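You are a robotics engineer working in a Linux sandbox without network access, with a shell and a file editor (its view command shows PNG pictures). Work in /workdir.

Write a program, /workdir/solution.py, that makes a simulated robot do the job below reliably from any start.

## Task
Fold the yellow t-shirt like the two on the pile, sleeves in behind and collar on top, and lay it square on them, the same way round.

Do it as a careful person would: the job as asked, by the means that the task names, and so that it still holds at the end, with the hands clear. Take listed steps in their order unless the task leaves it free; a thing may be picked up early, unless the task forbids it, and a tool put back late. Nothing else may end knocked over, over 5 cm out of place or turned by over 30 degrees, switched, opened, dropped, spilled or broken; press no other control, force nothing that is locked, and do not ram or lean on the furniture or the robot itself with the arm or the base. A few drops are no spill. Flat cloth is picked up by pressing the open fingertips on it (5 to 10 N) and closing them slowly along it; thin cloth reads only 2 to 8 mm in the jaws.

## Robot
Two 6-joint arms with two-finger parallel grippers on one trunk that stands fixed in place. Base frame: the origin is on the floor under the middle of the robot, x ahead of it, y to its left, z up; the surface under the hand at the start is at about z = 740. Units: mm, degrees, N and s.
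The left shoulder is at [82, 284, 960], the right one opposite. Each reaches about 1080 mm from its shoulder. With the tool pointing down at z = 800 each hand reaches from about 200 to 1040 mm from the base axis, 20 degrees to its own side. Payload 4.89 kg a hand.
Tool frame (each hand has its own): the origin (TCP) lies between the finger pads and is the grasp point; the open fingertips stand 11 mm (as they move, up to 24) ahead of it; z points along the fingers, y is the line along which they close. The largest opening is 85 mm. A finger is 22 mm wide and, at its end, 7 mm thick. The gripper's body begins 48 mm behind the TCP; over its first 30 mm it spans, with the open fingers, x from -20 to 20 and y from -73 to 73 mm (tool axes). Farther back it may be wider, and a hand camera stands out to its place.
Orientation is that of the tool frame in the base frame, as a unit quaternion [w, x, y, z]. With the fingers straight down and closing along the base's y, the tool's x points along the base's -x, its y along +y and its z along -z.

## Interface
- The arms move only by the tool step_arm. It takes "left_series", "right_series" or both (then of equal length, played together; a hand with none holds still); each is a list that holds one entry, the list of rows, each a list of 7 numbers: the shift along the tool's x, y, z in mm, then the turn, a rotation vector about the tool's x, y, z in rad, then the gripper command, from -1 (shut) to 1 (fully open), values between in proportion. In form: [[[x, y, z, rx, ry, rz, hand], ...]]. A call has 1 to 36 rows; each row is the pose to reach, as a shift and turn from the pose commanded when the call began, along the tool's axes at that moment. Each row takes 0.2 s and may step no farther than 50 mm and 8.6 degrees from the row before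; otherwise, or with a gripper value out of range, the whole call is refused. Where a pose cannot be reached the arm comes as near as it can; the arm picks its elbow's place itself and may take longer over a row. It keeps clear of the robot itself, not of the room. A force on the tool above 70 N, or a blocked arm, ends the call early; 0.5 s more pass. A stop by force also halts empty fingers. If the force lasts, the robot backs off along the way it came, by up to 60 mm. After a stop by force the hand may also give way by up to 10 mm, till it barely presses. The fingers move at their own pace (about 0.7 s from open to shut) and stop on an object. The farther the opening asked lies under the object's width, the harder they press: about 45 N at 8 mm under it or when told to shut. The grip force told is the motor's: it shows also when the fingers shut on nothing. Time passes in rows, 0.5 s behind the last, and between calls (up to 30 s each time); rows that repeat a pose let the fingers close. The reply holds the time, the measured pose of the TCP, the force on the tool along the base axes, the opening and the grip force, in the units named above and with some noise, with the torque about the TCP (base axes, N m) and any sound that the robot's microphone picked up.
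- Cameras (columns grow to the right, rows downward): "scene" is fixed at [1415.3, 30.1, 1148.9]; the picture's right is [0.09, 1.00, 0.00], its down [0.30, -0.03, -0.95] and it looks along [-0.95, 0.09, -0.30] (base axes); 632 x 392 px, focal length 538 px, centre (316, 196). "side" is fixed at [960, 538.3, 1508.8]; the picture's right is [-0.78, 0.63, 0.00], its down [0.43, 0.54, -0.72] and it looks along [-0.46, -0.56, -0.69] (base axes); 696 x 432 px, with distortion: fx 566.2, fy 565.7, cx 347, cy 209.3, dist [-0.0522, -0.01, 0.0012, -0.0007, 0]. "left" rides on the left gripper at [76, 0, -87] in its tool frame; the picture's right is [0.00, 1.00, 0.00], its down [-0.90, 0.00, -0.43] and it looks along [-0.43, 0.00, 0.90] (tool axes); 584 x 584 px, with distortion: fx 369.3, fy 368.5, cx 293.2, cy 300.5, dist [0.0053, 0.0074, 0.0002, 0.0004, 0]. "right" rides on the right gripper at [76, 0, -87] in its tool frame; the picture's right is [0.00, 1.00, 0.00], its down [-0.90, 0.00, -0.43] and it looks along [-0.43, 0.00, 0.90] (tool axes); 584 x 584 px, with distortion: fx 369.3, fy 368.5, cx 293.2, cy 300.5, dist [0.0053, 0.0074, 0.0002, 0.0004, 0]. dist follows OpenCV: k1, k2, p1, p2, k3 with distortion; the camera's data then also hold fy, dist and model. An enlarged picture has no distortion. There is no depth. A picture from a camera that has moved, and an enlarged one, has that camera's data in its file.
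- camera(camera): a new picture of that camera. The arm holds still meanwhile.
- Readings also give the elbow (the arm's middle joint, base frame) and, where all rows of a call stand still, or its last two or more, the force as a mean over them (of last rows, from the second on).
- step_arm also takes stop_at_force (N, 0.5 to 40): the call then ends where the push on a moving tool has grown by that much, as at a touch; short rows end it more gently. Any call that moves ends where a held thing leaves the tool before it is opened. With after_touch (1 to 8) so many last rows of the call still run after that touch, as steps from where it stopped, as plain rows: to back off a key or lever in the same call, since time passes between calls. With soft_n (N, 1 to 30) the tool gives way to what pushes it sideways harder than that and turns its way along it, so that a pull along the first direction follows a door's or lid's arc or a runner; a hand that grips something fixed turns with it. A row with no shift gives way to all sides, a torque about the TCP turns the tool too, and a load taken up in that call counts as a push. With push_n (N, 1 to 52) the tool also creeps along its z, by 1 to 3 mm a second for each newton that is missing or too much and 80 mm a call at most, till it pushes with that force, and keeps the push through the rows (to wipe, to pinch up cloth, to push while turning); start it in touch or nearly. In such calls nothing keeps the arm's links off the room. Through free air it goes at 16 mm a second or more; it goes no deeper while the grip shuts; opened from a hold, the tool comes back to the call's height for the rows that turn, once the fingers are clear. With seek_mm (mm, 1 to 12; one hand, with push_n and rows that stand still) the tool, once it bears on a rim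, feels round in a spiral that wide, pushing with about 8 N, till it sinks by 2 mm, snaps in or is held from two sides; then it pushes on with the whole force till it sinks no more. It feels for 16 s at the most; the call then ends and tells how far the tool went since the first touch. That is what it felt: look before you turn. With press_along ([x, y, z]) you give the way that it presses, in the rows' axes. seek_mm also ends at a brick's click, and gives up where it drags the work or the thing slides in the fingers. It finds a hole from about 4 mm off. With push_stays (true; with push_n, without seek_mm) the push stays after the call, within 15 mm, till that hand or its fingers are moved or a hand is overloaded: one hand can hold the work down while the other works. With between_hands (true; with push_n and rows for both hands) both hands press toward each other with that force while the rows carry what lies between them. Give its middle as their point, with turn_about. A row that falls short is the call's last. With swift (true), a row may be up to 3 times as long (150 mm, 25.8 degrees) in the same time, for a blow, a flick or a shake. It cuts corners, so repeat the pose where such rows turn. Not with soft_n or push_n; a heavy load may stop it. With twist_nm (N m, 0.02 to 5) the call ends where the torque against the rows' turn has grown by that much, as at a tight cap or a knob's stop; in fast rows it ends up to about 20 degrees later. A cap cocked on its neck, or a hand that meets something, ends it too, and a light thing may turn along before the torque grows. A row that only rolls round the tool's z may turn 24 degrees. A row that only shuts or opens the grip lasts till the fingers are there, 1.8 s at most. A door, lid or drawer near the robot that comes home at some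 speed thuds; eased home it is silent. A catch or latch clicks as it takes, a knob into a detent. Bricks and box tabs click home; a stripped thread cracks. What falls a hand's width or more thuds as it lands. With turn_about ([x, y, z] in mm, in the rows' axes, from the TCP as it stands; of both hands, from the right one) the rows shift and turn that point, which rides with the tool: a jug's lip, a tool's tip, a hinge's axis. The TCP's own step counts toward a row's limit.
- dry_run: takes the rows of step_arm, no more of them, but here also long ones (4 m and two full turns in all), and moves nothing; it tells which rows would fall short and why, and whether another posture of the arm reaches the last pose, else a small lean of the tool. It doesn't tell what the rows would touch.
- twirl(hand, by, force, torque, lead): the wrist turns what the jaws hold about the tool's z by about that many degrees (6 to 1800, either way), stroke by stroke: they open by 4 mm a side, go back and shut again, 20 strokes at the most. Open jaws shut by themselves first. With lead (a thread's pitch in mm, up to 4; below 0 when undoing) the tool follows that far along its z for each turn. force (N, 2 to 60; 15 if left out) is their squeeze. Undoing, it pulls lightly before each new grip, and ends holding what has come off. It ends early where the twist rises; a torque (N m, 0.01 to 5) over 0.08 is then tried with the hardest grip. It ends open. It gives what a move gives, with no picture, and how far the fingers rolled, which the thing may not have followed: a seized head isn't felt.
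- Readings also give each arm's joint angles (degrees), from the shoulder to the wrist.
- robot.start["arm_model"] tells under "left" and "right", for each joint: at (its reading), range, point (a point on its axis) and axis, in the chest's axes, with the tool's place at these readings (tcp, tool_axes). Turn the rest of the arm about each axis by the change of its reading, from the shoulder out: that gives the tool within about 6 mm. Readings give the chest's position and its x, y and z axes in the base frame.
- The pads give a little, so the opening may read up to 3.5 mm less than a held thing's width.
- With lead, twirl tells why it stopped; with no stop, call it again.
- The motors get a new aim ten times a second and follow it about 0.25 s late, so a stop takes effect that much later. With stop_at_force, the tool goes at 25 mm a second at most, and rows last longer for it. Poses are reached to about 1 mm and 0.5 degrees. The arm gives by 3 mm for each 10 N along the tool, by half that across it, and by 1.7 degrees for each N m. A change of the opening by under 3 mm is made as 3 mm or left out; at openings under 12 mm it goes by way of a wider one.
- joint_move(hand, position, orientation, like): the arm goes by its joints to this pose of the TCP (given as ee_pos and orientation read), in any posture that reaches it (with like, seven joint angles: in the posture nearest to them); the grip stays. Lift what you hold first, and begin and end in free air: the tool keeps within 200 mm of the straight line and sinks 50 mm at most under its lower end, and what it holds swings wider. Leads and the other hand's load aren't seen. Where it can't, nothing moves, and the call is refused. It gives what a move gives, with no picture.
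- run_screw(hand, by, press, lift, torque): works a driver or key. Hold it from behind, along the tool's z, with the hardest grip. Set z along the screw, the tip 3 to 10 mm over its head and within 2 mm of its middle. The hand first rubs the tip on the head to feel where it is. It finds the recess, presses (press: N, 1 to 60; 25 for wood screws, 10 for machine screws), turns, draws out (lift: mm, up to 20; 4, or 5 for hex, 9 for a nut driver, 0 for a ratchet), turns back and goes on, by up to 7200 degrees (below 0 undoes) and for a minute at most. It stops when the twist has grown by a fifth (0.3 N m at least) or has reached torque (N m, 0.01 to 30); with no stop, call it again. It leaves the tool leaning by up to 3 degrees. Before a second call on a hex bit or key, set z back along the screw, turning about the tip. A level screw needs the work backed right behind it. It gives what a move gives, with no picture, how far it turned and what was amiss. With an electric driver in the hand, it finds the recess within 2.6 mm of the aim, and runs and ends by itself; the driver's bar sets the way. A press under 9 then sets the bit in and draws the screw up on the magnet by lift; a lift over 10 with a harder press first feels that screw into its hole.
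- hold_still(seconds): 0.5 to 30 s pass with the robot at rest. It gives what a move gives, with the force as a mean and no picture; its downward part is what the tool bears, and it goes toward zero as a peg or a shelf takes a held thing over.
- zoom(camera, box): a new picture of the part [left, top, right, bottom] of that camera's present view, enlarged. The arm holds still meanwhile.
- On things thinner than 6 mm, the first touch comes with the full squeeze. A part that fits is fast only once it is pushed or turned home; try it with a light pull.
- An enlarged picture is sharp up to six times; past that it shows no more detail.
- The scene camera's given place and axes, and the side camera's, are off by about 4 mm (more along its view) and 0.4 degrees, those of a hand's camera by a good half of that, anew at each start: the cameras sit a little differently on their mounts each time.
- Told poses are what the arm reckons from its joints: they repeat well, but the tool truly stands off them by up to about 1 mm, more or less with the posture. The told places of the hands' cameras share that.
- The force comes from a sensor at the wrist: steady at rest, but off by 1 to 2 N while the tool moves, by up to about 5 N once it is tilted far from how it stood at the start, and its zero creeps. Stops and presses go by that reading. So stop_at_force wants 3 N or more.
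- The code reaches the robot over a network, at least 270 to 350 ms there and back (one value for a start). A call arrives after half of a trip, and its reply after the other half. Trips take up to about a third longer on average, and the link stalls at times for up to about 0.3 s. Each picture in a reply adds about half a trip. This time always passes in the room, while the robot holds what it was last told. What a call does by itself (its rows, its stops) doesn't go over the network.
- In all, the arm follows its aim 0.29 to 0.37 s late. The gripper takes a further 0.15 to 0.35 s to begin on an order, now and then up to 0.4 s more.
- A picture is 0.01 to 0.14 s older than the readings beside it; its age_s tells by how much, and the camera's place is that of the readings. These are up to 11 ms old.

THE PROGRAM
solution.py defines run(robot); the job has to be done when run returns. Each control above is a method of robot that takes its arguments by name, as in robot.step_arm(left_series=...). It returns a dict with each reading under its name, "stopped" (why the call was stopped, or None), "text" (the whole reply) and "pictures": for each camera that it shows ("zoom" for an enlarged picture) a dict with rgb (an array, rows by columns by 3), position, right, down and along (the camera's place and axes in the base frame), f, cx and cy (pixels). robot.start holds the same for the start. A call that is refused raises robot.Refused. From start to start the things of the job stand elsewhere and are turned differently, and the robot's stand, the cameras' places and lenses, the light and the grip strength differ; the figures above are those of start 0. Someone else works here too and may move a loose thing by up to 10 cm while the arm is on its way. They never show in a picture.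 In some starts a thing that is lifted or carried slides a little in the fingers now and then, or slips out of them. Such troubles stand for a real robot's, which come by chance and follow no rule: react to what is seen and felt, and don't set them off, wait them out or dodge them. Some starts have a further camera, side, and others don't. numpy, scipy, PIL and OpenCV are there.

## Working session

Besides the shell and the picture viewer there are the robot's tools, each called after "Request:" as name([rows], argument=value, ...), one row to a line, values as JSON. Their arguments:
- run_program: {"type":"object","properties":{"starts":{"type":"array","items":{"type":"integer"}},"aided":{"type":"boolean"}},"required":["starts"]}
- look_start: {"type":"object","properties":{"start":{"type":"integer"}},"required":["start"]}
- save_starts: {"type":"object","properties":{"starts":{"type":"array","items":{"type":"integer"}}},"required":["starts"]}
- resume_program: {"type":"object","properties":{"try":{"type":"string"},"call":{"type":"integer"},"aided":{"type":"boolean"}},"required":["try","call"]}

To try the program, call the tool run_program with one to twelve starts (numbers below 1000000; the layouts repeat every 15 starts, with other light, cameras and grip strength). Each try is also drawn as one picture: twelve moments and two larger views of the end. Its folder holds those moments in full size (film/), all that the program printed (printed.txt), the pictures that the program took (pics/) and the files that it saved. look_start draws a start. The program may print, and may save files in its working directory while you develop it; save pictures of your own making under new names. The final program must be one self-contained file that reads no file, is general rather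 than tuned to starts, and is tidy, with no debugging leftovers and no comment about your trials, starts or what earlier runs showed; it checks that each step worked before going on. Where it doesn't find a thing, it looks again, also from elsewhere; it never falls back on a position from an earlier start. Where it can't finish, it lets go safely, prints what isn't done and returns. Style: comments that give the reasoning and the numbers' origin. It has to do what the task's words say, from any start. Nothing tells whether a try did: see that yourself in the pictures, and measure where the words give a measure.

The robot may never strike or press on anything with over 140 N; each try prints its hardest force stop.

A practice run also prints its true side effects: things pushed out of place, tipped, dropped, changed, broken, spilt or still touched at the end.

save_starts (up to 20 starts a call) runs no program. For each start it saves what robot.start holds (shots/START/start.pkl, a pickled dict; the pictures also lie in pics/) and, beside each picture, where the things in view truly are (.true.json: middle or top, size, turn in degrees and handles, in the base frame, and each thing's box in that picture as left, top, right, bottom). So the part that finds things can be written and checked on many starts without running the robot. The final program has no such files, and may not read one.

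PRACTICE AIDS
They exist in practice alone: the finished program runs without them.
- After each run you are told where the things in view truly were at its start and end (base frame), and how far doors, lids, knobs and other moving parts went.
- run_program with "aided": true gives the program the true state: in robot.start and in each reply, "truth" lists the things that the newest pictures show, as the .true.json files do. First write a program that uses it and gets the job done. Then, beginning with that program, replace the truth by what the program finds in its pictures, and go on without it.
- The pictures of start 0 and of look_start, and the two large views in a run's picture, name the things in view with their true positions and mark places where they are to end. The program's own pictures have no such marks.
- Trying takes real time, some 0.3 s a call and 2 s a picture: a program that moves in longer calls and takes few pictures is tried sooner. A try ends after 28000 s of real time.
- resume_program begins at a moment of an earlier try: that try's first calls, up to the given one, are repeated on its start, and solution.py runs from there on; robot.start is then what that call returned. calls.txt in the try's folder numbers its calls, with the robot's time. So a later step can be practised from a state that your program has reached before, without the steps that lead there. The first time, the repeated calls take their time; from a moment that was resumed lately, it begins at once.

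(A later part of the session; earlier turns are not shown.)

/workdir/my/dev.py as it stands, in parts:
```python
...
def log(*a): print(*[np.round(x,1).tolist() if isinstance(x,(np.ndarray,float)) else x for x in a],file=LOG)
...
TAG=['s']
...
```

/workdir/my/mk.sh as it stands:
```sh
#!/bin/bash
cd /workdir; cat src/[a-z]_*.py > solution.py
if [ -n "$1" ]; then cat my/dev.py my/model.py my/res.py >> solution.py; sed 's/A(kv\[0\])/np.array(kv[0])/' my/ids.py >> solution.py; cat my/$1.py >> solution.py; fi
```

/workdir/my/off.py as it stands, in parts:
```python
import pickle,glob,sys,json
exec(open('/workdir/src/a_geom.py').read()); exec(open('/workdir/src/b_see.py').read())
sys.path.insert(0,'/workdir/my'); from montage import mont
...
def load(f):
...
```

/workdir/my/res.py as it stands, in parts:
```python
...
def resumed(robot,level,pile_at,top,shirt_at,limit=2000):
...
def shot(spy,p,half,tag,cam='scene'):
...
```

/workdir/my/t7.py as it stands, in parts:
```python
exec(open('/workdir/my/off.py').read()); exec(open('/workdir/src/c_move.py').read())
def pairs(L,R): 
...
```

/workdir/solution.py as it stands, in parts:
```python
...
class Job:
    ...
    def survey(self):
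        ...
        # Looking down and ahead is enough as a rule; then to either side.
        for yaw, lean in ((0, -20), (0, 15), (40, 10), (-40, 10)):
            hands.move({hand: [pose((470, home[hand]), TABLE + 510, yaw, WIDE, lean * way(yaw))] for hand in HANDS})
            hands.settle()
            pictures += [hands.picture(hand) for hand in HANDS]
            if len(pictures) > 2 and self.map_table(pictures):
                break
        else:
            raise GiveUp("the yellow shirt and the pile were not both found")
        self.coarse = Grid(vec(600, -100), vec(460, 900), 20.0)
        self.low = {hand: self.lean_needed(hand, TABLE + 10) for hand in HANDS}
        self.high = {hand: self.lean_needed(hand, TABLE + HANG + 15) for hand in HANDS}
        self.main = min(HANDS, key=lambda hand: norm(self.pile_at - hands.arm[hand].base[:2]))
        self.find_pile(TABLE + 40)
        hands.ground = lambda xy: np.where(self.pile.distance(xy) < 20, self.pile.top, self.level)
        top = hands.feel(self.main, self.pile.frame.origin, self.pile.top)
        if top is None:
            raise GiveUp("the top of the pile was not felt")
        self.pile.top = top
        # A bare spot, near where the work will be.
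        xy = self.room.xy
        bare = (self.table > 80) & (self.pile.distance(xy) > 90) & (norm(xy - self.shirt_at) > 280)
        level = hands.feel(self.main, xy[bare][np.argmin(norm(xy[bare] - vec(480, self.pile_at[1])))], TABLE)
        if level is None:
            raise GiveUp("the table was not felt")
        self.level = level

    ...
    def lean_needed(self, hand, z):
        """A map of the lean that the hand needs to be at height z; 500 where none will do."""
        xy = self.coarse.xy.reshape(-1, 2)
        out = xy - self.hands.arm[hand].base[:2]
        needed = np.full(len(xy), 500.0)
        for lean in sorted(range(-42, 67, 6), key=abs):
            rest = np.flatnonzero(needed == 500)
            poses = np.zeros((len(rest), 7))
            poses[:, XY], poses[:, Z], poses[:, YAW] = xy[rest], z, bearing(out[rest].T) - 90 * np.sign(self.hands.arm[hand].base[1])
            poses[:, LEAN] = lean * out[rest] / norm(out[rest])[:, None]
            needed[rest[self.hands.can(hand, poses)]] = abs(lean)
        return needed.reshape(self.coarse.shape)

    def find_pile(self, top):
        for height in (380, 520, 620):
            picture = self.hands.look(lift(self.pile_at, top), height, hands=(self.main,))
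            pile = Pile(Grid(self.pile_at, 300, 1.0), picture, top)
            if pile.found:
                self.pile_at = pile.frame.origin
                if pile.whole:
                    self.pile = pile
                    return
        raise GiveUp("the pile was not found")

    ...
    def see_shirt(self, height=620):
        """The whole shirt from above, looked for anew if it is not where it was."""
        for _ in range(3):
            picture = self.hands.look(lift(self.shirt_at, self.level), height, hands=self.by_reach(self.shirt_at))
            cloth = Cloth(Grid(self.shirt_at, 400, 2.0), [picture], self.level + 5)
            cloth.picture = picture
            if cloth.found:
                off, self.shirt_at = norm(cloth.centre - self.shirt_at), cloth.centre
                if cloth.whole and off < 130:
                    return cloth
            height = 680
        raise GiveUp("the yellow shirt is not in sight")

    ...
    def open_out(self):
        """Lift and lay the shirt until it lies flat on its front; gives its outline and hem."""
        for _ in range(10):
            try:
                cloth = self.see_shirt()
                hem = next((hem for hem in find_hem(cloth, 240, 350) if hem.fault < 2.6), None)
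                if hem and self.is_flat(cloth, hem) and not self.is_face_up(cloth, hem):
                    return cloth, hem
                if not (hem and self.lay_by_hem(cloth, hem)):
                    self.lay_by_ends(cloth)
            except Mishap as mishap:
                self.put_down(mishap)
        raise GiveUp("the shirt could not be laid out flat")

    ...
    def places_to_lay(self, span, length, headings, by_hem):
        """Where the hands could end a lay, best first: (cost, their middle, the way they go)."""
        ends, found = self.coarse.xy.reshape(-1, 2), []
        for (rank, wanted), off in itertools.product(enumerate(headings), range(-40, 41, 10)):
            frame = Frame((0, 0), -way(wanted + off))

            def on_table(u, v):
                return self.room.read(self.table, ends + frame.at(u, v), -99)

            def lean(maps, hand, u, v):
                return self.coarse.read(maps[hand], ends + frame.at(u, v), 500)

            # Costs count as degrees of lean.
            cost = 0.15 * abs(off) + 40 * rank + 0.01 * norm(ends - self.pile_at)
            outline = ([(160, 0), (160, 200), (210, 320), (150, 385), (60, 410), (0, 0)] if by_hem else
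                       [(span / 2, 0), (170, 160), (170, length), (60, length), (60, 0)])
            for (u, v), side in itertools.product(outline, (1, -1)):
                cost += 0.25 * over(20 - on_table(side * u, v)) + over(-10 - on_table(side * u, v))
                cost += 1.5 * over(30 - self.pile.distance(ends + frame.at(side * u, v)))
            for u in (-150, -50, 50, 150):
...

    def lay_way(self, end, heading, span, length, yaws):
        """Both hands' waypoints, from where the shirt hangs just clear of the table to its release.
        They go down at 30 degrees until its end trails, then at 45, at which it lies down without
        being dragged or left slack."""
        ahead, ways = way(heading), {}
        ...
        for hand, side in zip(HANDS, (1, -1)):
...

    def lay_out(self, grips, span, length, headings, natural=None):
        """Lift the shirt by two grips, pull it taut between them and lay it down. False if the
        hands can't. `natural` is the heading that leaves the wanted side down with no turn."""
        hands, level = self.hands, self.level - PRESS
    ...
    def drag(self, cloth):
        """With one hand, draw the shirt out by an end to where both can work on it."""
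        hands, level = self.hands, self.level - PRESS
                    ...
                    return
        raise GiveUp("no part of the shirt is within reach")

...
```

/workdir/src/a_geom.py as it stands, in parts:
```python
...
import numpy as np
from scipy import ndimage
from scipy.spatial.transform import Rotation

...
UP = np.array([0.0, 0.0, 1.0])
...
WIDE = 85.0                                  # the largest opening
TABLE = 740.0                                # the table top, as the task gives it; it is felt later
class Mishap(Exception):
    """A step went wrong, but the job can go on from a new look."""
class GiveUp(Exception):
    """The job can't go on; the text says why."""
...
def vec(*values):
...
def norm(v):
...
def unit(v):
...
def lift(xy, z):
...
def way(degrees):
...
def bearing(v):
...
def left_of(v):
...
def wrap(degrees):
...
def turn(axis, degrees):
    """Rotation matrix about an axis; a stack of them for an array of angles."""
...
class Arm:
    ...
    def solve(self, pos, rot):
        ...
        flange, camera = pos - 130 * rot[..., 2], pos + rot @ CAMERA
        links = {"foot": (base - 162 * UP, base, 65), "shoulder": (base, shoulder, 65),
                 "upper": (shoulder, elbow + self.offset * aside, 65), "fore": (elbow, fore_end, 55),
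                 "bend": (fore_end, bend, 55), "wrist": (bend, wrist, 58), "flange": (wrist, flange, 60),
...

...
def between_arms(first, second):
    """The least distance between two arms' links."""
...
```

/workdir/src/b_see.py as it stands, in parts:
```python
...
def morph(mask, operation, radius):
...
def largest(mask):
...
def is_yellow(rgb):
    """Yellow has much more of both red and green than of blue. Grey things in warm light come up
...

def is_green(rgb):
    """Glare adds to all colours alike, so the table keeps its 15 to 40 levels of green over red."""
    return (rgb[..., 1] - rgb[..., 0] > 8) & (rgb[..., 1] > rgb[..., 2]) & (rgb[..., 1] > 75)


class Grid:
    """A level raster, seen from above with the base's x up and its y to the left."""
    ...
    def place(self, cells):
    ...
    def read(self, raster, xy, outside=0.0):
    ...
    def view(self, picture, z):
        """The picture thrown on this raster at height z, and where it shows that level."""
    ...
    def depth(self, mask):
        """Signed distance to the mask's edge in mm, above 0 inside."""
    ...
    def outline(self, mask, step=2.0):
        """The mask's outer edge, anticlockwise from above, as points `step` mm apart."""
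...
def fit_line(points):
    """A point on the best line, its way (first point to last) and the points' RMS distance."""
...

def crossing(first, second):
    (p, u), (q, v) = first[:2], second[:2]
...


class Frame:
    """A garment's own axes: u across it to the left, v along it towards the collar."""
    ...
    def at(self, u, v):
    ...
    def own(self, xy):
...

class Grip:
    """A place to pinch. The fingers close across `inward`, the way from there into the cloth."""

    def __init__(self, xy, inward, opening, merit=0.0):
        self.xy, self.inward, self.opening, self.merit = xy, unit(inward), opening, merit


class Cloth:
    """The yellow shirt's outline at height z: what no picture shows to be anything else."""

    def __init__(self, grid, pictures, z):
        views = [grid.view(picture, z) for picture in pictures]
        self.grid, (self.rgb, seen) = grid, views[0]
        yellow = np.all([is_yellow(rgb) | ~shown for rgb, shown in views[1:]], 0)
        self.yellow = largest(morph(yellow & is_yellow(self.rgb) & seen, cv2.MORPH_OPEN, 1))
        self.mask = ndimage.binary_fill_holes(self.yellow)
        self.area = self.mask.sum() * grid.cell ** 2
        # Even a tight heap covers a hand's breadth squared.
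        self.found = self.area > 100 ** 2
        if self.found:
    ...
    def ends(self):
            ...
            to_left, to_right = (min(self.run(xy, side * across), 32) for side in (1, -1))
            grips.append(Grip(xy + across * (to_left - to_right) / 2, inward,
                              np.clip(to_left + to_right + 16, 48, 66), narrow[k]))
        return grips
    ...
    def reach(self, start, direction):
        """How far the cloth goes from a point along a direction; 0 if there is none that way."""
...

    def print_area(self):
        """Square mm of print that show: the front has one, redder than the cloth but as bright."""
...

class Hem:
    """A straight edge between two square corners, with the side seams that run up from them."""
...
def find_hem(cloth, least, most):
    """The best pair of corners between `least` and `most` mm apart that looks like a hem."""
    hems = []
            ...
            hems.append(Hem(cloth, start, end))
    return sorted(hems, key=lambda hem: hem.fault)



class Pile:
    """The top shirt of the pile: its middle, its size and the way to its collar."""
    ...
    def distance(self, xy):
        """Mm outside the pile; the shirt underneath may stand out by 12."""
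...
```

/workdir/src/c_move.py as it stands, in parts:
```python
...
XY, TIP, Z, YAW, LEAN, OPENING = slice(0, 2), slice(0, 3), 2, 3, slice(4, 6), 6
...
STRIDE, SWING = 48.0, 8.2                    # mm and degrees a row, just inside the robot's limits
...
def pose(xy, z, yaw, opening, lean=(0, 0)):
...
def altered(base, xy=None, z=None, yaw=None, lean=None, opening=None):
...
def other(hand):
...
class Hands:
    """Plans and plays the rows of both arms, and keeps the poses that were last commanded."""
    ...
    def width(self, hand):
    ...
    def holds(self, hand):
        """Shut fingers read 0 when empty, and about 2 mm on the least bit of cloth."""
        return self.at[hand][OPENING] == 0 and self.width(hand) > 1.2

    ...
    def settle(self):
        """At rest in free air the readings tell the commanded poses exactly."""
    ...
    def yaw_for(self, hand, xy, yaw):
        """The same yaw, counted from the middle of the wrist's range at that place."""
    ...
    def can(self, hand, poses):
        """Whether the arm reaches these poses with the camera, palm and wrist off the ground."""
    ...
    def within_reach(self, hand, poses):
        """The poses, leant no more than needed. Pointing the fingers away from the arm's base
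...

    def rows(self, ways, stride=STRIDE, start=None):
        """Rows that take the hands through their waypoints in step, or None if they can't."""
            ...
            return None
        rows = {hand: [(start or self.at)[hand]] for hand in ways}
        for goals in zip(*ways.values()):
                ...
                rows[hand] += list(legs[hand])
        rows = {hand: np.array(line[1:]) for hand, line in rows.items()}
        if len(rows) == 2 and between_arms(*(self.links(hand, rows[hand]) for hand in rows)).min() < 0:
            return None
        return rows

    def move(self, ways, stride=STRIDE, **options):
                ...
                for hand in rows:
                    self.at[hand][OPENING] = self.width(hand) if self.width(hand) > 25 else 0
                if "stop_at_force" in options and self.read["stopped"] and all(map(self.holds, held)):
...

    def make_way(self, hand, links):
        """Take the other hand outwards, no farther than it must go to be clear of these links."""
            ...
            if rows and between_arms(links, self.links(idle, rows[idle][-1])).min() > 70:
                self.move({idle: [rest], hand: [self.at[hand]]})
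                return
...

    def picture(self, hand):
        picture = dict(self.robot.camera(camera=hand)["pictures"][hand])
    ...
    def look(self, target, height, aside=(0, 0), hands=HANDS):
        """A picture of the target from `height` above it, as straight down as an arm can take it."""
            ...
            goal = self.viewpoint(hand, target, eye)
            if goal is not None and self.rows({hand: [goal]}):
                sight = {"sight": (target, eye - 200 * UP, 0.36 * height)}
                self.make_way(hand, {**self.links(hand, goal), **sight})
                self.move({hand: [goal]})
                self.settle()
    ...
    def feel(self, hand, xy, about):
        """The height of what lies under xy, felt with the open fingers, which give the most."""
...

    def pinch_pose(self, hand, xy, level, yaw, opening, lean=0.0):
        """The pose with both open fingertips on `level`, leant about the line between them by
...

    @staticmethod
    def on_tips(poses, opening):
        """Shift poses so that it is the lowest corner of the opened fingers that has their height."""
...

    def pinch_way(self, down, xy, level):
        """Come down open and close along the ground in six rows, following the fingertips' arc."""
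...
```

View /workdir/runs/007_start4/film.png

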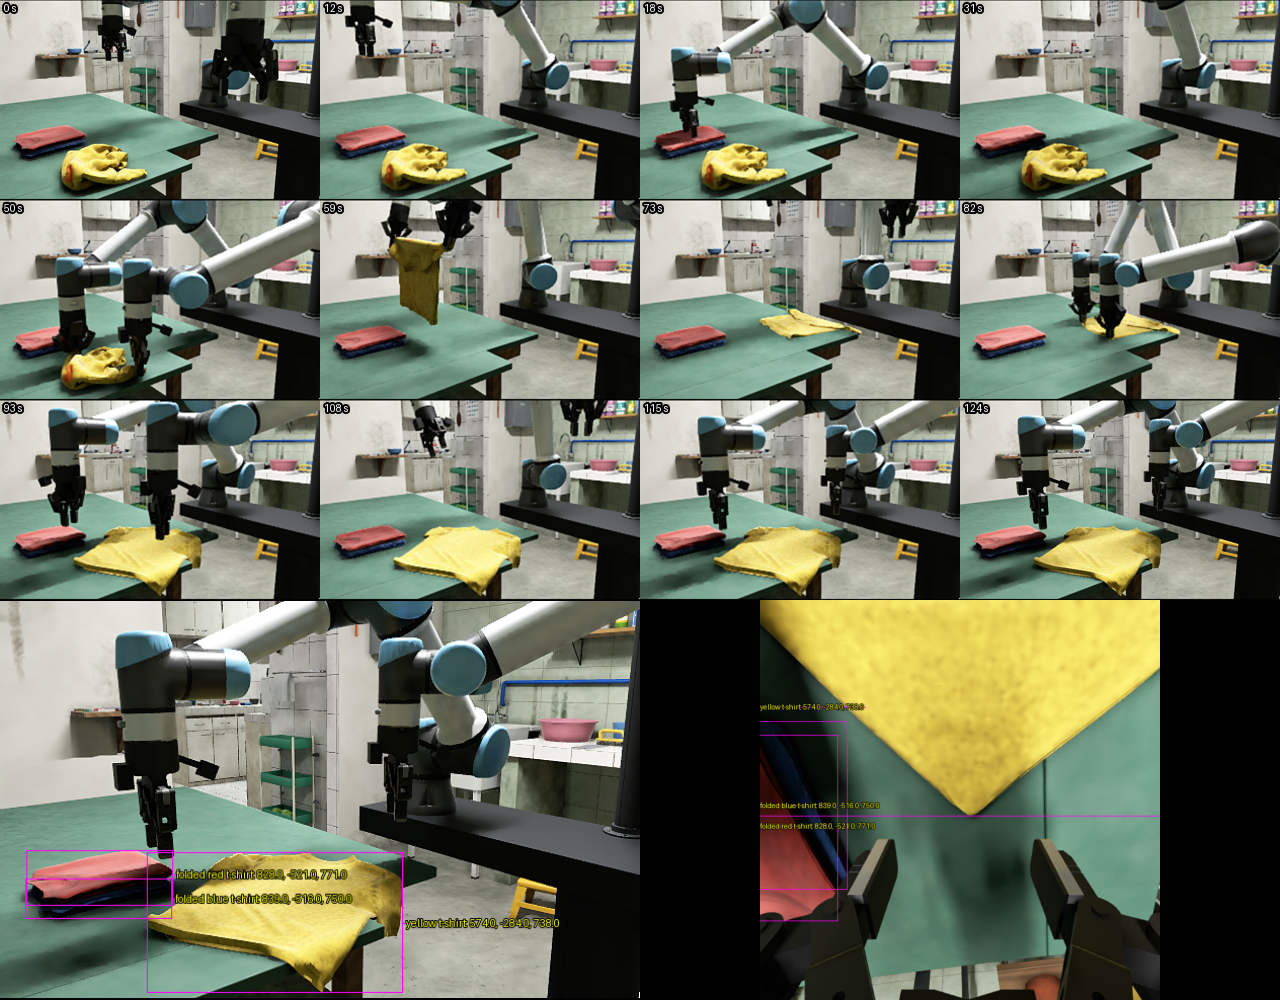

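```bash
cd /workdir; cp -r src my/src_v1; python3 - <<'E'
import re
def sub(f,a,b):
    s=open(f).read(); assert s.count(a)==1,(f,a,s.count(a)); open(f,'w').write(s.replace(a,b))
A='src/a_geom.py'
sub(A,'''        links = {"foot": (base - 162 * UP, base, 65), "shoulder": (base, shoulder, 65),
                 "upper": (shoulder, elbow + self.offset * aside, 65), "fore": (elbow, fore_end, 55),''',
'''        # The radii include the berth that the robot itself gives each link.
        links = {"foot": (base - 162 * UP, base, 100), "shoulder": (base, shoulder, 100),
                 "upper": (shoulder, elbow + self.offset * aside, 110), "fore": (elbow, fore_end, 65),''')
B='src/b_see.py'
sub(B,'''def is_green(rgb):
    """Glare adds to all colours alike, so the table keeps its 15 to 40 levels of green over red."""
    return (rgb[..., 1] - rgb[..., 0] > 8) & (rgb[..., 1] > rgb[..., 2]) & (rgb[..., 1] > 75)
''','''def greenness(rgb):
    """Levels of green over a mix of red and blue that a warm or cold cast leaves alone: 20 to 40
    on the table, also in glare, and under 8 on a grey floor."""
    return rgb[..., 1] - 0.6 * rgb[..., 0] - 0.4 * rgb[..., 2]
''')
s=open(B).read()
i=s.index('def crossing'); j=s.index('class Frame'); s=s[:i]+s[j:]
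i=s.index('class Grip'); j=s.index('class Cloth')
s=s[:i]+'''class Grip:
    """A place to pinch: the fingers come down around xy and close along `across`, while their
    middle moves by `shift` that way."""

    def __init__(self, xy, across, opening, shift=0.0, merit=0.0):
        self.xy, self.across, self.opening, self.shift, self.merit = xy, unit(across), opening, shift, merit

    def fingers(self):
        return self.xy + np.outer((-1, 1), self.across) * (self.opening / 2 + 4)


def edge_grip(edge, inward, bite, outside=12.0):
    """One finger pins the cloth `bite` mm inside its edge and stays there, so that nothing is
    dragged; the other comes along the table from outside and turns the edge up against it."""
    opening = bite + outside
    return Grip(edge + (bite - opening / 2) * inward, inward, opening, shift=opening / 2)


'''+s[j:]
s=s.replace('''            grips.append(Grip(xy + across * (to_left - to_right) / 2, inward,
                              np.clip(to_left + to_right + 16, 48, 66), narrow[k]))''','''            grips.append(Grip(xy + across * (to_left - to_right) / 2, across,
                              np.clip(to_left + to_right + 16, 48, 66), merit=narrow[k]))''')
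s=s.replace("yellow = np.all([is_yellow(rgb) | ~shown for rgb, shown in views[1:]], 0)\n        self.yellow = largest(morph(yellow & is_yellow(self.rgb) & seen, cv2.MORPH_OPEN, 1))\n        self.mask = ndimage.binary_fill_holes(self.yellow)",
 "yellow = np.all([is_yellow(rgb) | ~shown for rgb, shown in views], 0) & seen\n        self.mask = ndimage.binary_fill_holes(largest(morph(yellow, cv2.MORPH_OPEN, 1)))")
i=s.index('    def print_area'); j=s.index('class Hem')
s=s[:i]+'''    def sides(self, frame, heights):
        """How far the cloth reaches from a frame's axis at these v: to the left, and to the right."""
        return np.array([[self.reach(frame.at(0, v), side * frame.across) for v in heights] for side in (1, -1)])

    def follow(self, frame, u, v):
        """The frame moved so that its points (u, v) lie on this outline, and the mean mm left."""
        def moved(change):
            return Frame(frame.origin + change[:2], way(bearing(frame.axis) + change[2]))

        fits = [optimize.least_squares(lambda change: self.inside(moved(change).at(u, v)), (x, y, 0.0),
                                       loss="soft_l1", f_scale=2, x_scale=(4, 4, 1))
                for x, y in itertools.product((0.1, -70, 70), repeat=2)]
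        best = min(fits, key=lambda fit: abs(fit.fun).mean() + 0.01 * norm(fit.x))
        return moved(best.x), abs(best.fun).mean()

    def oblong(self, axis):
        """The frame in the middle of a folded shirt, square to its sides, and its width and length."""
        frame = Frame(self.centre, axis)
        for _ in range(2):
            heights = np.linspace(-0.36, 0.3, 12) * np.ptp(frame.own(self.edge)[1])
            left, right = self.sides(frame, heights)
            middle, along, _ = fit_line(frame.at((left - right) / 2, heights))
            frame = Frame(middle, along)
        v = frame.own(self.edge)[1]
        fold = -self.run(frame.origin, -frame.axis)
        # The collar's points stand about 8 mm beyond the shoulders.
        end = v.max() - 8
        return Frame(frame.at(0, (fold + end) / 2), frame.axis), np.median(left + right), end - fold

    def shows_print(self, xy):
        """Whether the front's print, an orange disc 40 mm wide, shows within 50 mm of xy. It has
        far less green than the cloth all round it, but as much red, which a shadow has not."""
        red, green = self.rgb[..., 0], self.rgb[..., 1]
        near = (norm(self.grid.xy - xy) < 50) & (self.depth > 25)

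        def spot_and_ring(values):
            spot = cv2.GaussianBlur(values, (0, 0), 6 / self.grid.cell)
            steps = [34 / self.grid.cell * way(angle) for angle in range(0, 360, 45)]
            return spot, np.array([ndimage.shift(spot, step, order=0, mode="nearest") for step in steps])

        share, shares = spot_and_ring(green / (red + 1))
        light, lights = spot_and_ring(red)
        return bool((near & (share < np.sort(shares, 0)[1] - 0.06) & (light > 0.9 * np.median(lights, 0))).any())


'''+s[j:]
s=s.replace('''    """The best pair of corners between `least` and `most` mm apart that looks like a hem."""''','''    """The pair of corners between `least` and `most` mm apart that looks most like a hem, if any does."""''')
s=s.replace('''    return sorted(hems, key=lambda hem: hem.fault)


''','''    return min((hem for hem in hems if hem.fault < 2.6), key=lambda hem: hem.fault, default=None)

''')
open(B,'w').write(s)
sub(A,'from scipy import ndimage\n','from scipy import ndimage, optimize\n')

C='src/c_move.py'
sub(C,'self.width(hand) > 1.2','self.width(hand) > 0.7')
sub(C,'''        if len(rows) == 2 and between_arms(*(self.links(hand, rows[hand]) for hand in rows)).min() < 0:
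            return None
        return rows''','''        if len(rows) == 2:
            clearance = between_arms(*(self.links(hand, rows[hand]) for hand in rows))
            # Arms that stand too near each other may still move apart.
            if clearance.min() < min(0, clearance[0] - 1):
                return None
        return rows''')
sub(C,'''        rows = {hand: np.array(line[1:]) for hand, line in rows.items()}
''','''        rows = {hand: np.array(line) for hand, line in rows.items()}
''')
sub(C,'''            if clearance.min() < min(0, clearance[0] - 1):
                return None
        return rows''','''            if clearance.min() < min(0, clearance[0] - 1):
                return None
        return {hand: line[1:] for hand, line in rows.items()}''')
sub(C,'def rows(self, ways, stride=STRIDE, start=None):','def rows(self, ways, stride=STRIDE):')
sub(C,'[(start or self.at)[hand]]','[self.at[hand]]')
sub(C,'self.width(hand) if self.width(hand) > 25 else 0','self.width(hand) if self.width(hand) > 16 else 0')
s=open(C).read()
i=s.index('    def make_way'); j=s.index('    def picture')
s=s[:i]+'''    def way_out(self, hand, links):
        """Where the other hand has to be, to be clear of these links of this hand's arm: no farther
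        out than it must go. None if there is no such place."""
        idle = other(hand)
        now, base = self.at[idle], self.arm[idle].base
        if between_arms(links, self.links(idle, now)).min() > 25:
            return now
        rests = [pose((x, base[1] + np.sign(base[1]) * y), max(now[Z], TABLE + 380), 0, now[OPENING])
                 for y in (-200, -80, 40, 160, 280) for x in (420, 560)]
        room = [min(between_arms(links, self.links(idle, rest)).min(), 60) for rest in rests]
        return next((rests[k] for k in np.argsort(-np.array(room), kind="stable")
                     if room[k] > 5 and self.rows({idle: [rests[k]], hand: [self.at[hand]]})), None)

    def make_way(self, hand, links):
        rest = self.way_out(hand, links)
        if rest is None:
            raise Mishap("the arms are in each other's way")
        if rest is not self.at[other(hand)]:
            self.move({other(hand): [rest], hand: [self.at[hand]]})

    def strain(self, hand, waypoints):
        """A measure of how ill these waypoints suit a hand: the rows that they take, and the
        degrees of lean that its reach adds to them. Infinite if it can't go through them."""
        rows = self.rows({hand: waypoints})
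        if rows is None or self.way_out(hand, self.links(hand, rows[hand])) is None:
            return np.inf
        added = self.within_reach(hand, waypoints)[:, LEAN] - np.array(waypoints)[:, LEAN]
        return len(rows[hand]) + norm(added).max() + norm(waypoints[0][LEAN])

'''+s[j:]
s=s.replace('''            if goal is not None and self.rows({hand: [goal]}):
                sight = {"sight": (target, eye - 200 * UP, 0.36 * height)}
                self.make_way(hand, {**self.links(hand, goal), **sight})
                self.move({hand: [goal]})''','''            if goal is not None and self.strain(hand, [goal]) < np.inf:
                links = {**self.links(hand, goal), "sight": (target, eye - 200 * UP, 0.33 * height)}
                if self.way_out(hand, links) is not None:
                    self.make_way(hand, links)
                self.move({hand: [goal]})''')
i=s.index('    def pinch_pose'); j=s.index('    @staticmethod')
s=s[:i]+'''    def pinch_pose(self, hand, xy, level, yaw, opening):
        """The pose with both open fingertips on `level`, leant about the line between them by as
        little as the arm needs."""
        yaw = self.yaw_for(hand, xy, yaw)
        leans = sorted(itertools.product(np.arange(-38, 39, 2), (0, -3, 3, -6, 6)),
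                       key=lambda pair: abs(pair[0]) + 6 * abs(pair[1]))
        poses = np.array([pose(xy, level, yaw, opening, a * way(yaw) + b * way(yaw + 90)) for a, b in leans])
        poses = self.on_tips(poses, opening)
        raised = poses + pose((0, 0), 40, 0, 0)
        return next(iter(poses[self.can(hand, poses) & self.can(hand, raised)]), None)

'''+s[j:]
i=s.index('    def pinch_way')
s=s[:i]+'''    def pinch_way(self, hand, grip, level, flip):
        """Waypoints that come down open and close along the ground by 8 mm a row, following the
        fingertips' arc; None if out of reach. `flip` turns the hand round, by 0 or 180 degrees."""
        down = self.pinch_pose(hand, grip.xy, level, bearing(grip.across) - 90 + flip, grip.opening)
        if down is None:
            return None
        waypoints = [altered(down, z=down[Z] + rise) for rise in (100, 42, 14, 0, -0.1)]
        orders = [*np.linspace(grip.opening, 6, int(grip.opening / 8) + 2)[1:], 0, 0, 0]
        # The fingers begin about a row after the arm, which therefore goes by the order before.
        # It keeps creeping, for a row that only shuts would wait until the fingers met.
        for k, (order, opening) in enumerate(zip(orders, [grip.opening, *np.maximum(orders, 6)])):
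            xy = grip.xy + grip.shift * (1 - opening / grip.opening) * grip.across
            waypoints.append(altered(self.on_tips(altered(down, xy=xy, z=level + 0.05 * k), opening), opening=order))
        return waypoints

    def pinch(self, ways):
        self.move(ways)
        if not all(map(self.holds, ways)):
            raise Mishap("a pinch missed the cloth")
'''
open(C,'w').write(s)
E
cat > src/d_job.py <<'E'


# ---------------------------------------------------------------- the job

PRESS = 1.3          # mm that the fingertips are sent under the table top: 5 to 10 N on the cloth
HANG = 410.0         # the shirt's length: what hangs under the hands when they hold its hem
# Half of the outline (u, v) that a lay leaves, from the hands: held by the hem, and by the sleeves.
BY_HEM = ((0, -15), (80, -15), (160, -15), (160, 60), (160, 140), (160, 220), (195, 245), (210, 310),
          (175, 355), (120, 380), (55, 405))
BY_ENDS = ((0, -15), (110, -15), (215, -15), (180, 60), (165, 160), (165, 265), (60, 265))
# The two folds of each side: (how far up the shirt, as a share of its length; degrees by which the
# pull slants to the collar; mm to aim inside the fold line, since the cloth springs back; the
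# bite; the height of the release). Cloth that is not held lags, so each pull slants away from it.
SLEEVE = (0.75, 4, 7, 22, 21)
CORNER = (0.10, -3, 12, 18, 17)
RIM = 9.0            # mm by which a folded shirt's rounded rim makes it look small from above


def over(value):
    return np.maximum(value, 0)


class Job:
    def __init__(self, robot):
        self.hands = Hands(robot)
        self.level = TABLE
        self.last_grips = []

    # ------------------------------------------------------------ finding things

    def survey(self):
        """Map the table, find the shirt and the pile on it, and feel how high table and pile are."""
        hands, pictures = self.hands, []
        self.room = Grid(vec(650, -100), vec(600, 1100), 5.0)
        home = {hand: hands.at[hand][1] for hand in HANDS}
        # Looking down and ahead is enough as a rule; then to either side.
        for yaw, lean in ((0, -20), (0, 15), (40, 10), (-40, 10)):
            hands.move({hand: [pose((470, home[hand]), TABLE + 510, yaw, WIDE, lean * way(yaw))] for hand in HANDS})
            hands.settle()
            pictures += [hands.picture(hand) for hand in HANDS]
            if len(pictures) > 2 and self.map_table(pictures):
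                break
        else:
            raise GiveUp("the yellow shirt and the pile were not both found")
        self.coarse = Grid(vec(600, -100), vec(460, 900), 20.0)
        self.low = {hand: self.lean_needed(hand, TABLE + 10) for hand in HANDS}
        self.high = {hand: self.lean_needed(hand, TABLE + HANG + 15) for hand in HANDS}
        self.main = min(HANDS, key=lambda hand: norm(self.pile_at - hands.arm[hand].base[:2]))
        self.feel_heights()

    def map_table(self, pictures):
        views = [self.room.view(picture, TABLE) for picture in pictures]
        count = np.sum([seen for _, seen in views], 0)
        green = np.sum([np.minimum(greenness(rgb), 25) * seen for rgb, seen in views], 0) / np.maximum(count, 1)
        green = largest(morph(morph(green > 11, cv2.MORPH_CLOSE, 2), cv2.MORPH_OPEN, 4))
        if not green.any():
            return False
        hull = cv2.convexHull(cv2.findNonZero(green.astype(np.uint8)))
        hull = cv2.fillConvexPoly(np.zeros(green.shape, np.uint8), hull, 1) > 0
        views = [self.room.view(picture, TABLE + 10) for picture in pictures]
        yellow, red = (largest(hull & morph(np.any([test(rgb) & seen for rgb, seen in views], 0), cv2.MORPH_OPEN, 2))
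                       for test in (is_yellow, is_red))
        if min(yellow.sum(), red.sum()) * self.room.cell ** 2 < 120 ** 2:
            return False
        self.shirt_at, self.pile_at = self.room.xy[yellow].mean(0), self.room.xy[red].mean(0)
        self.table = self.room.depth(ndimage.binary_fill_holes(morph(green | yellow | red, cv2.MORPH_CLOSE, 4)))
        return True

    def lean_needed(self, hand, z):
        """A map of the lean that the hand needs to be at height z; 500 where none will do."""
        xy, base = self.coarse.xy.reshape(-1, 2), self.hands.arm[hand].base
        needed = np.full(len(xy), 500.0)
        for lean in sorted(range(-42, 67, 6), key=abs):
            rest = np.flatnonzero(needed == 500)
            out, poses = xy[rest] - base[:2], np.zeros((len(rest), 7))
            poses[:, XY], poses[:, Z], poses[:, YAW] = xy[rest], z, bearing(out.T) - 90 * np.sign(base[1])
            poses[:, LEAN] = lean * out / norm(out)[:, None]
            needed[rest[self.hands.can(hand, poses)]] = abs(lean)
        return needed.reshape(self.coarse.shape)

    def feel_heights(self):
        hands = self.hands
        for _ in range(3):
            self.see_pile(TABLE + 40)                      # two folded shirts
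            top = hands.feel(self.main, self.pile.frame.origin, self.pile.top)
            if top is not None and top > TABLE + 20:
                break
        else:
            raise GiveUp("the top of the pile was not felt")
        self.see_pile(top)
        hands.ground = lambda xy: np.where(self.pile.distance(xy) < 20, self.pile.top, self.level)
        # A bare spot, near where the work will be.
        xy = self.room.xy
        bare = xy[(self.table > 80) & (self.pile.distance(xy) > 90) & (norm(xy - self.shirt_at) > 280)]
        level = hands.feel(self.main, bare[np.argmin(norm(bare - vec(480, self.pile_at[1])))], TABLE)
        if level is None:
            raise GiveUp("the table was not felt")
        self.level = level

    def see_pile(self, top, hands=None):
        for height in (380, 520, 620):
            picture = self.hands.look(lift(self.pile_at, top), height, hands=hands or self.by_reach(self.pile_at))
            pile = Pile(Grid(self.pile_at, 300, 1.0), picture, top)
            if pile.found:
                self.pile_at = pile.frame.origin
                if pile.whole:
                    self.pile = pile
                    return
        raise GiveUp("the pile was not found")

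    def by_reach(self, xy):
        return sorted(HANDS, key=lambda hand: self.coarse.read(self.low[hand], xy, 500) - 15 * (hand == self.main))

    def see_shirt(self, height=620, z=5):
        """The whole shirt from above, with its outline z mm over the table."""
        for _ in range(3):
            picture = self.hands.look(lift(self.shirt_at, self.level), height, hands=self.by_reach(self.shirt_at))
            cloth = Cloth(Grid(self.shirt_at, 400, 2.0), [picture], self.level + z)
            cloth.picture = picture
            if cloth.found:
                off, self.shirt_at = norm(cloth.centre - self.shirt_at), cloth.centre
                if cloth.whole and off < 130:
                    return cloth
            height = 680
        raise GiveUp("the yellow shirt is not in sight")

    def can_pinch(self, grip):
        """Whether both fingers would come down on the table."""
        fingers = grip.fingers()
        return self.room.read(self.table, fingers).min() > 0 and self.pile.distance(fingers).min() > 8

    # ------------------------------------------------------------ opening it out

    def open_out(self):
        """Lift and lay the shirt until it lies flat on its front; gives its outline and hem."""
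        for _ in range(10):
            try:
                cloth = self.see_shirt()
                # A t-shirt is about 1.7 times as wide open as folded.
                hem = find_hem(cloth, 1.35 * self.pile.width, 1.95 * self.pile.width)
                if hem and self.is_flat(cloth, hem) and not self.is_face_up(cloth, hem):
                    return cloth, hem
                if not (hem and self.lay_by_hem(cloth, hem)):
                    self.lay_by_ends(cloth)
            except Mishap:
                self.put_down()
        raise GiveUp("the shirt could not be laid out flat")

    def is_flat(self, cloth, hem):
        """Full length, straight sides up to the armpits, and a sleeve out on either side."""
        length, half = cloth.reach(hem.frame.origin, hem.frame.axis), hem.width / 2
        body = cloth.sides(hem.frame, length * np.linspace(0.1, 0.5, 5))
        sleeves = cloth.sides(hem.frame, length * np.linspace(0.62, 0.85, 6))
        shoulders = cloth.sides(hem.frame, [length * 0.87])
        return (1.22 < length / hem.width < 1.42 and abs(body - half).max() < 14
                and sleeves.max(1).min() > half + 15 and shoulders.min() > 0.75 * half)

    def is_face_up(self, cloth, hem):
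        """The print is on the chest; on a shirt that is too short, that may be turned over."""
        length = cloth.reach(hem.frame.origin, hem.frame.axis)
        return length > 1.1 * hem.width and cloth.shows_print(hem.frame.at(0, 0.88 * hem.width))

    def lay_by_hem(self, cloth, hem):
        along = hem.line[1]
        grips = [edge_grip(hem.corner[side] + side * 17 * along, left_of(along), 26, 14) for side in (1, -1)]
        # Laid on away from its collar it keeps the same side down; laid towards it, it turns over.
        heading = bearing(hem.frame.axis) + (0 if self.is_face_up(cloth, hem) else 180)
        return self.lay_out(grips, hem.width - 30, HANG, BY_HEM, heading)

    def lay_by_ends(self, cloth):
        # Views from both sides cut away what a tall heap hides of the table between its limbs.
        target, pictures = lift(cloth.centre, self.level), [cloth.picture]
        for side in (1, -1):
            aside = vec(-60, 170 * side)
            pictures.append(self.hands.look(target, 430, aside, self.by_reach(cloth.centre + aside)))
        cloth = Cloth(Grid(cloth.centre, 400, 2.0), pictures, self.level + 6)
        if not cloth.found:
            return
        ends = [grip for grip in cloth.ends() if self.can_pinch(grip)]
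        pairs = [pair for pair in itertools.combinations(ends, 2) if norm(pair[0].xy - pair[1].xy) > 150]

        def merit(pair):
            again = all(any(norm(grip.xy - xy) < 60 for xy in self.last_grips) for grip in pair)
            return sum(grip.merit for grip in pair) + min(norm(pair[0].xy - pair[1].xy), 320) / 500 - again

        for pair in sorted(pairs, key=merit, reverse=True)[:3]:
            if self.lay_out(pair, 420, 330, BY_ENDS):
                return
        self.drag(ends)

    def places_to_lay(self, span, length, outline, natural=None):
        """Where the hands could end a lay, best first: (cost, their middle, the way they go)."""
        ends, found = self.coarse.xy.reshape(-1, 2), []
        for heading in [*range(130, 231, 10), *range(-50, 51, 10)]:
            frame = Frame((0, 0), -way(heading))

            def on_table(u, v):
                return self.room.read(self.table, ends + frame.at(u, v), -99)

            def lean(maps, hand, u, v):
                return self.coarse.read(maps[hand], ends + frame.at(u, v), 500)

            # Costs count as degrees of lean. Hands side by side have the most room.
            cost = 0.15 * abs(wrap(2 * heading)) / 2 + 0.01 * norm(ends - self.pile_at)
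            if natural is None:
                cost += 40 * (abs(heading) < 90)           # the sleeves are best left near the robot
            else:
                cost += 0.5 * over(abs(wrap(heading - natural)) - 50)
            for (u, v), side in itertools.product(outline, (1, -1)):
                inside, clear = on_table(side * u, v), self.pile.distance(ends + frame.at(side * u, v))
                cost += 0.12 * over(30 - inside) + over(5 - inside) + 0.1 * over(60 - clear) + 2 * over(25 - clear)
            # Where the shirt's far end first comes down.
            for u in (-150, -50, 50, 150):
                cost += 0.03 * over(-on_table(u, length + 60))
                cost += 0.1 * over(-self.pile.distance(ends + frame.at(u, length + 50)))
            for hand, side in zip(HANDS, np.sign(frame.across[1]) * vec(1, -1)):
                cost += 0.5 * lean(self.low, hand, side * span / 2, 0)
                cost += 0.2 * lean(self.high, hand, side * span / 2, length + 60)
                # What is to be pinched next has to be within easy reach.
                if natural is None:
                    cost += 0.7 * lean(self.low, hand, side * 150, outline[-1][1])
                else:
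                    cost += 0.7 * (lean(self.low, self.main, side * 200, 300) + lean(self.low, self.main, side * 160, 25))
            found += [(cost[k], ends[k], heading) for k in np.argsort(cost)[:4]]
        return sorted(found, key=lambda place: place[0])

    def lay_way(self, end, heading, span, length, yaws):
        """Both hands' waypoints, from where the shirt hangs just clear of the table to its release.
        They go down at 30 degrees until its end trails, then at 45, at which it lies down without
        being dragged or left slack."""
        ahead, ways = way(heading), {}
        across = left_of(ahead) * np.sign(ahead[0])
        for hand, side in zip(HANDS, (1, -1)):
            xy, yaw = end + side * across * span / 2, bearing(across) + yaws[hand]
            ways[hand] = [pose(xy - back * ahead, self.level + height, yaw, opening, -lean * ahead)
                          for back, height, lean, opening in (
                              (length + 60, length + 15, 15, 0), (length - 55, length - 50, 20, 0),
                              (40, 50, 28, 0), (0, 15, 28, 0), (0, 15, 28, 28), (-26, 30, 22, 28), (-26, 130, 0, 28))]
        return ways

    def plan_lay(self, grips, span, length, outline, natural):
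        """The best lay that both arms can do: their pinches, their way up, and lay_way's arguments."""
        hands, apart = self.hands, norm(grips[0].xy - grips[1].xy)
        pinches = {(hand, grip, flip): hands.pinch_way(hand, grip, self.level - PRESS, flip)
                   for hand in HANDS for grip in grips for flip in (0, 180)}
        for cost, end, heading in self.places_to_lay(span, length, outline, natural)[:30]:
            across = left_of(way(heading)) * np.sign(way(heading)[0])
            spin = 0 if natural is None else wrap(heading - natural)
            first_across = way(bearing(across) - spin)
            pair = dict(zip(HANDS, sorted(grips, key=lambda grip: -grip.xy @ first_across)))
            for flips in itertools.product((0, 180), repeat=2):
                pinch = {hand: pinches[hand, pair[hand], flip] for hand, flip in zip(HANDS, flips)}
                if not all(pinch.values()):
                    continue
                # Each hand turns as the cloth in it will, to close square to the line between the hands.
                turned = {hand: pinch[hand][-1][YAW] + spin - bearing(across) for hand in HANDS}
                yaws = {hand: 180 * np.round(turned[hand] / 180) for hand in HANDS}
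                narrow = self.lay_way(end, heading, min(apart, span), length, yaws)
                # Up first, so that the cloth leaves the table before it is carried anywhere near the pile.
                up = {}
                for hand in HANDS:
                    first, last = pinch[hand][-1], narrow[hand][0]
                    up[hand] = [altered(first, z=first[Z] + 30),
                                altered(0.7 * first + 0.3 * last, z=self.level + 0.85 * length), last]
                wide = self.lay_way(end, heading, span + 15, length, yaws)
                if cost < 400 and hands.rows({hand: pinch[hand] + up[hand] + wide[hand] for hand in HANDS}):
                    return pinch, up, end, heading, yaws
        return None

    def lay_out(self, grips, span, length, outline, natural=None):
        """Lift the shirt by two grips, pull it taut between them and lay it down. False if the
        hands can't. `natural` is the heading that leaves the wanted side down with no turn."""
        plan = all(map(self.can_pinch, grips)) and self.plan_lay(grips, span, length, outline, natural)
        if not plan:
            return False
        hands, (pinch, up, end, heading, yaws) = self.hands, plan
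        self.last_grips = [grip.xy for grip in grips]
        hands.pinch(pinch)
        self.shirt_at = end - way(heading) * outline[-1][1] / 2
        hands.move(up)
        for far in (span + 15, span + 60, span + 130):
            ways = {hand: way_[:1] for hand, way_ in self.lay_way(end, heading, far, length, yaws).items()}
            if not hands.rows(ways) or hands.move(ways, stride=12, stop_at_force=3):
                break
        # A little slack takes the strain out; more only if the arms can't lay it so wide.
        taut = norm(hands.at["left"][XY] - hands.at["right"][XY]) - 6
        lays = [self.lay_way(end, heading, width, length, yaws) for width in (taut, (taut + span) / 2, span + 15)]
        hands.move(next((lay for lay in lays if hands.rows(lay, 42)), lays[-1]), stride=42)
        self.last_grips = [hands.at[hand][XY] for hand in HANDS]
        return True

    def drag(self, ends):
        """With one hand, draw the shirt out by an end to where both can work on it."""
        for grip in sorted(ends, key=lambda grip: -grip.merit):
            for hand, flip in itertools.product(self.by_reach(grip.xy), (0, 180)):
                pinch = self.hands.pinch_way(hand, grip, self.level - PRESS, flip)
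                if pinch and self.hands.strain(hand, pinch) < np.inf:
                    self.hands.pinch({hand: pinch})
                    self.put_down()
                    return
        raise GiveUp("no part of the shirt is within reach")

    def put_down(self):
        """Open the hands and lift them. What hangs from one is first drawn out along the table."""
        hands = self.hands
        for _ in range(3):
            try:
                high = [hand for hand in HANDS if hands.holds(hand) and hands.at[hand][Z] > self.level + 60]
                for hand in HANDS:
                    if hand not in high[-1:] and hands.at[hand][OPENING] == 0:
                        hands.let_go(hand)
                if high:
                    self.draw_out(high[-1])
                return
            except Mishap:
                continue
        raise GiveUp("the shirt could not be laid down")

    def draw_out(self, hand):
        hands, now = self.hands, self.hands.at[hand]
        _, end, heading = self.places_to_lay(420, 330, BY_ENDS)[0]
        self.shirt_at = middle = end - 130 * way(heading)
        side = left_of(way(heading)) * np.sign(way(heading)[0]) * np.sign(hands.arm[hand].base[1])
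        for (back, height), flip in itertools.product(((240, 480), (120, 420), (0, 380), (-100, 300)), (0, 180)):
            yaw = hands.yaw_for(hand, middle, bearing(side) + flip)
            way_ = [altered(now, z=max(now[Z], self.level + 250)), pose(middle - back * side, self.level + height, yaw, 0),
                    pose(middle + 170 * side, self.level + 45, yaw, 0), pose(middle + 200 * side, self.level + 15, yaw, 0)]
            if hands.strain(hand, way_) < np.inf:
                hands.move({hand: way_})
                break
        hands.let_go(hand)

    # ------------------------------------------------------------ folding

    def fold(self, edge, inward, flap, bite, onto, loop):
        """Turn an edge over so that the fold lies `flap` mm inside it, and let it go `onto` mm over
        the table. `loop` is the length of cloth that goes into the fold's roundness."""
        hands, grip, plans = self.hands, edge_grip(edge, inward, bite), []
        travel = 2 * (flap - bite) - loop
        for hand, flip in itertools.product(HANDS, (0, 180)):
            pinch = self.can_pinch(grip) and hands.pinch_way(hand, grip, self.level - PRESS, flip)
            if not pinch:
                continue
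            first = pinch[-1]
            # Up and down at about 50 degrees, so that the flap neither pulls nor pushes the rest.
            # The fingers trail more and more, to leave the edge pointing onwards.
            arc = [altered(first, xy=first[XY] + share * travel * inward, z=self.level + share * onto + rise * travel,
                           lean=first[LEAN] - lean * inward)
                   for share, rise, lean in ((0.08, 0.2, 0), (0.28, 0.43, 6), (0.5, 0.58, 19),
                                             (0.72, 0.47, 29), (0.9, 0.22, 38), (1, 0, 42))]
            arc += release(arc[-1], inward, bite)
            plans.append((hands.strain(hand, pinch + arc) + 5 * (hand != self.main), hand, pinch, arc))
        strain, hand, pinch, arc = min(plans, key=lambda plan: plan[0], default=[np.inf] * 4)
        if strain == np.inf:
            raise Mishap("an edge is out of reach")
        try:
            hands.pinch({hand: pinch})
            hands.move({hand: arc}, stride=32)
        except Mishap:
            hands.let_go(hand)             # the next look tells what is left to do

    def fold_sides(self, cloth, hem):
        """Fold both sides onto the back, to the pile's width: each by its sleeve, then by its hem."""
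        frame, half = hem.frame, (self.pile.width + RIM) / 2
        length = cloth.reach(frame.origin, frame.axis)
        u, v = frame.own(cloth.edge[::4])
        for side in (1, -1):
            # The outline that this side's folds leave alone tells if the shirt has shifted.
            stays = (abs(u) < 0.6 * half) | ((u < 0) & (side == 1))
            for share, slant, extra, bite, onto in (SLEEVE, CORNER):
                for tries in range(4):
                    out = cloth.reach(frame.at(0, share * length), side * frame.across)
                    if out < half + 25:
                        break
                    if tries == 3:
                        raise Mishap("a side does not stay folded")
                    self.fold(frame.at(side * out, share * length), way(bearing(-side * frame.across) + side * slant),
                              out - half + extra, bite + 3 * tries, onto, 9)
                    cloth = self.see_shirt(560, 8)
                    frame, misfit = cloth.follow(frame, u[stays], v[stays])
                    if misfit > 7:
                        raise Mishap("the shirt is out of shape")
        return cloth, frame.axis

    def fold_hem(self, cloth, axis):
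        """Fold the hem up towards the collar, to the pile's length."""
        for tries in range(4):
            frame, _, length = cloth.oblong(axis)
            flap = length - self.pile.length
            if flap < 60:
                return cloth, frame.axis
            if tries < 3:
                self.fold(frame.at(0, -length / 2), frame.axis, flap, 24 + 4 * tries, 38, 20)
                self.shirt_at = frame.at(0, flap / 2)
                cloth = self.see_shirt(480, 15)
        raise Mishap("the hem does not stay folded")

    # ------------------------------------------------------------ onto the pile

    def carry(self, cloth, axis):
        """Lift the folded shirt by its fold and lay it on the pile, which turns its front up."""
        hands, pile, plans = self.hands, self.pile, []
        frame, _, length = cloth.oblong(axis)
        grip, hang = edge_grip(frame.at(0, -length / 2), frame.axis, BITE, 18), length - BITE + 15
        ahead, end = -pile.frame.axis, pile.frame.at(0, -length / 2 + GIVE)
        for hand, flip, more in itertools.product(HANDS, (0, 180), (0, 360, -360)):
            pinch = self.can_pinch(grip) and hands.pinch_way(hand, grip, self.level, flip)
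            if not pinch:
                continue
            first, yaw = pinch[-1], pinch[-1][YAW] + wrap(bearing(ahead) - bearing(frame.axis)) + more
            # Peel it up over its collar end, so that it is not dragged.
            peeled = altered(first, xy=first[XY] + 0.7 * hang * frame.axis, z=self.level + hang + 15, lean=(0, 0))
            up = [altered(first, xy=first[XY] + 10 * frame.axis, z=first[Z] + 40), peeled,
                  altered(peeled, z=pile.top + hang + 35)]
            lay = [pose(end - back * ahead, pile.top + height, yaw, 0, -lean * ahead)
                   for back, height, lean in ((hang + 40, hang + 25, 15), (hang - 55, hang - 40, 30), (35, 50, 48), (0, 20, 50))]
            lay += release(lay[-1], ahead, BITE, 30)
            plans.append((hands.strain(hand, pinch + up + lay), hand, pinch, up, lay))
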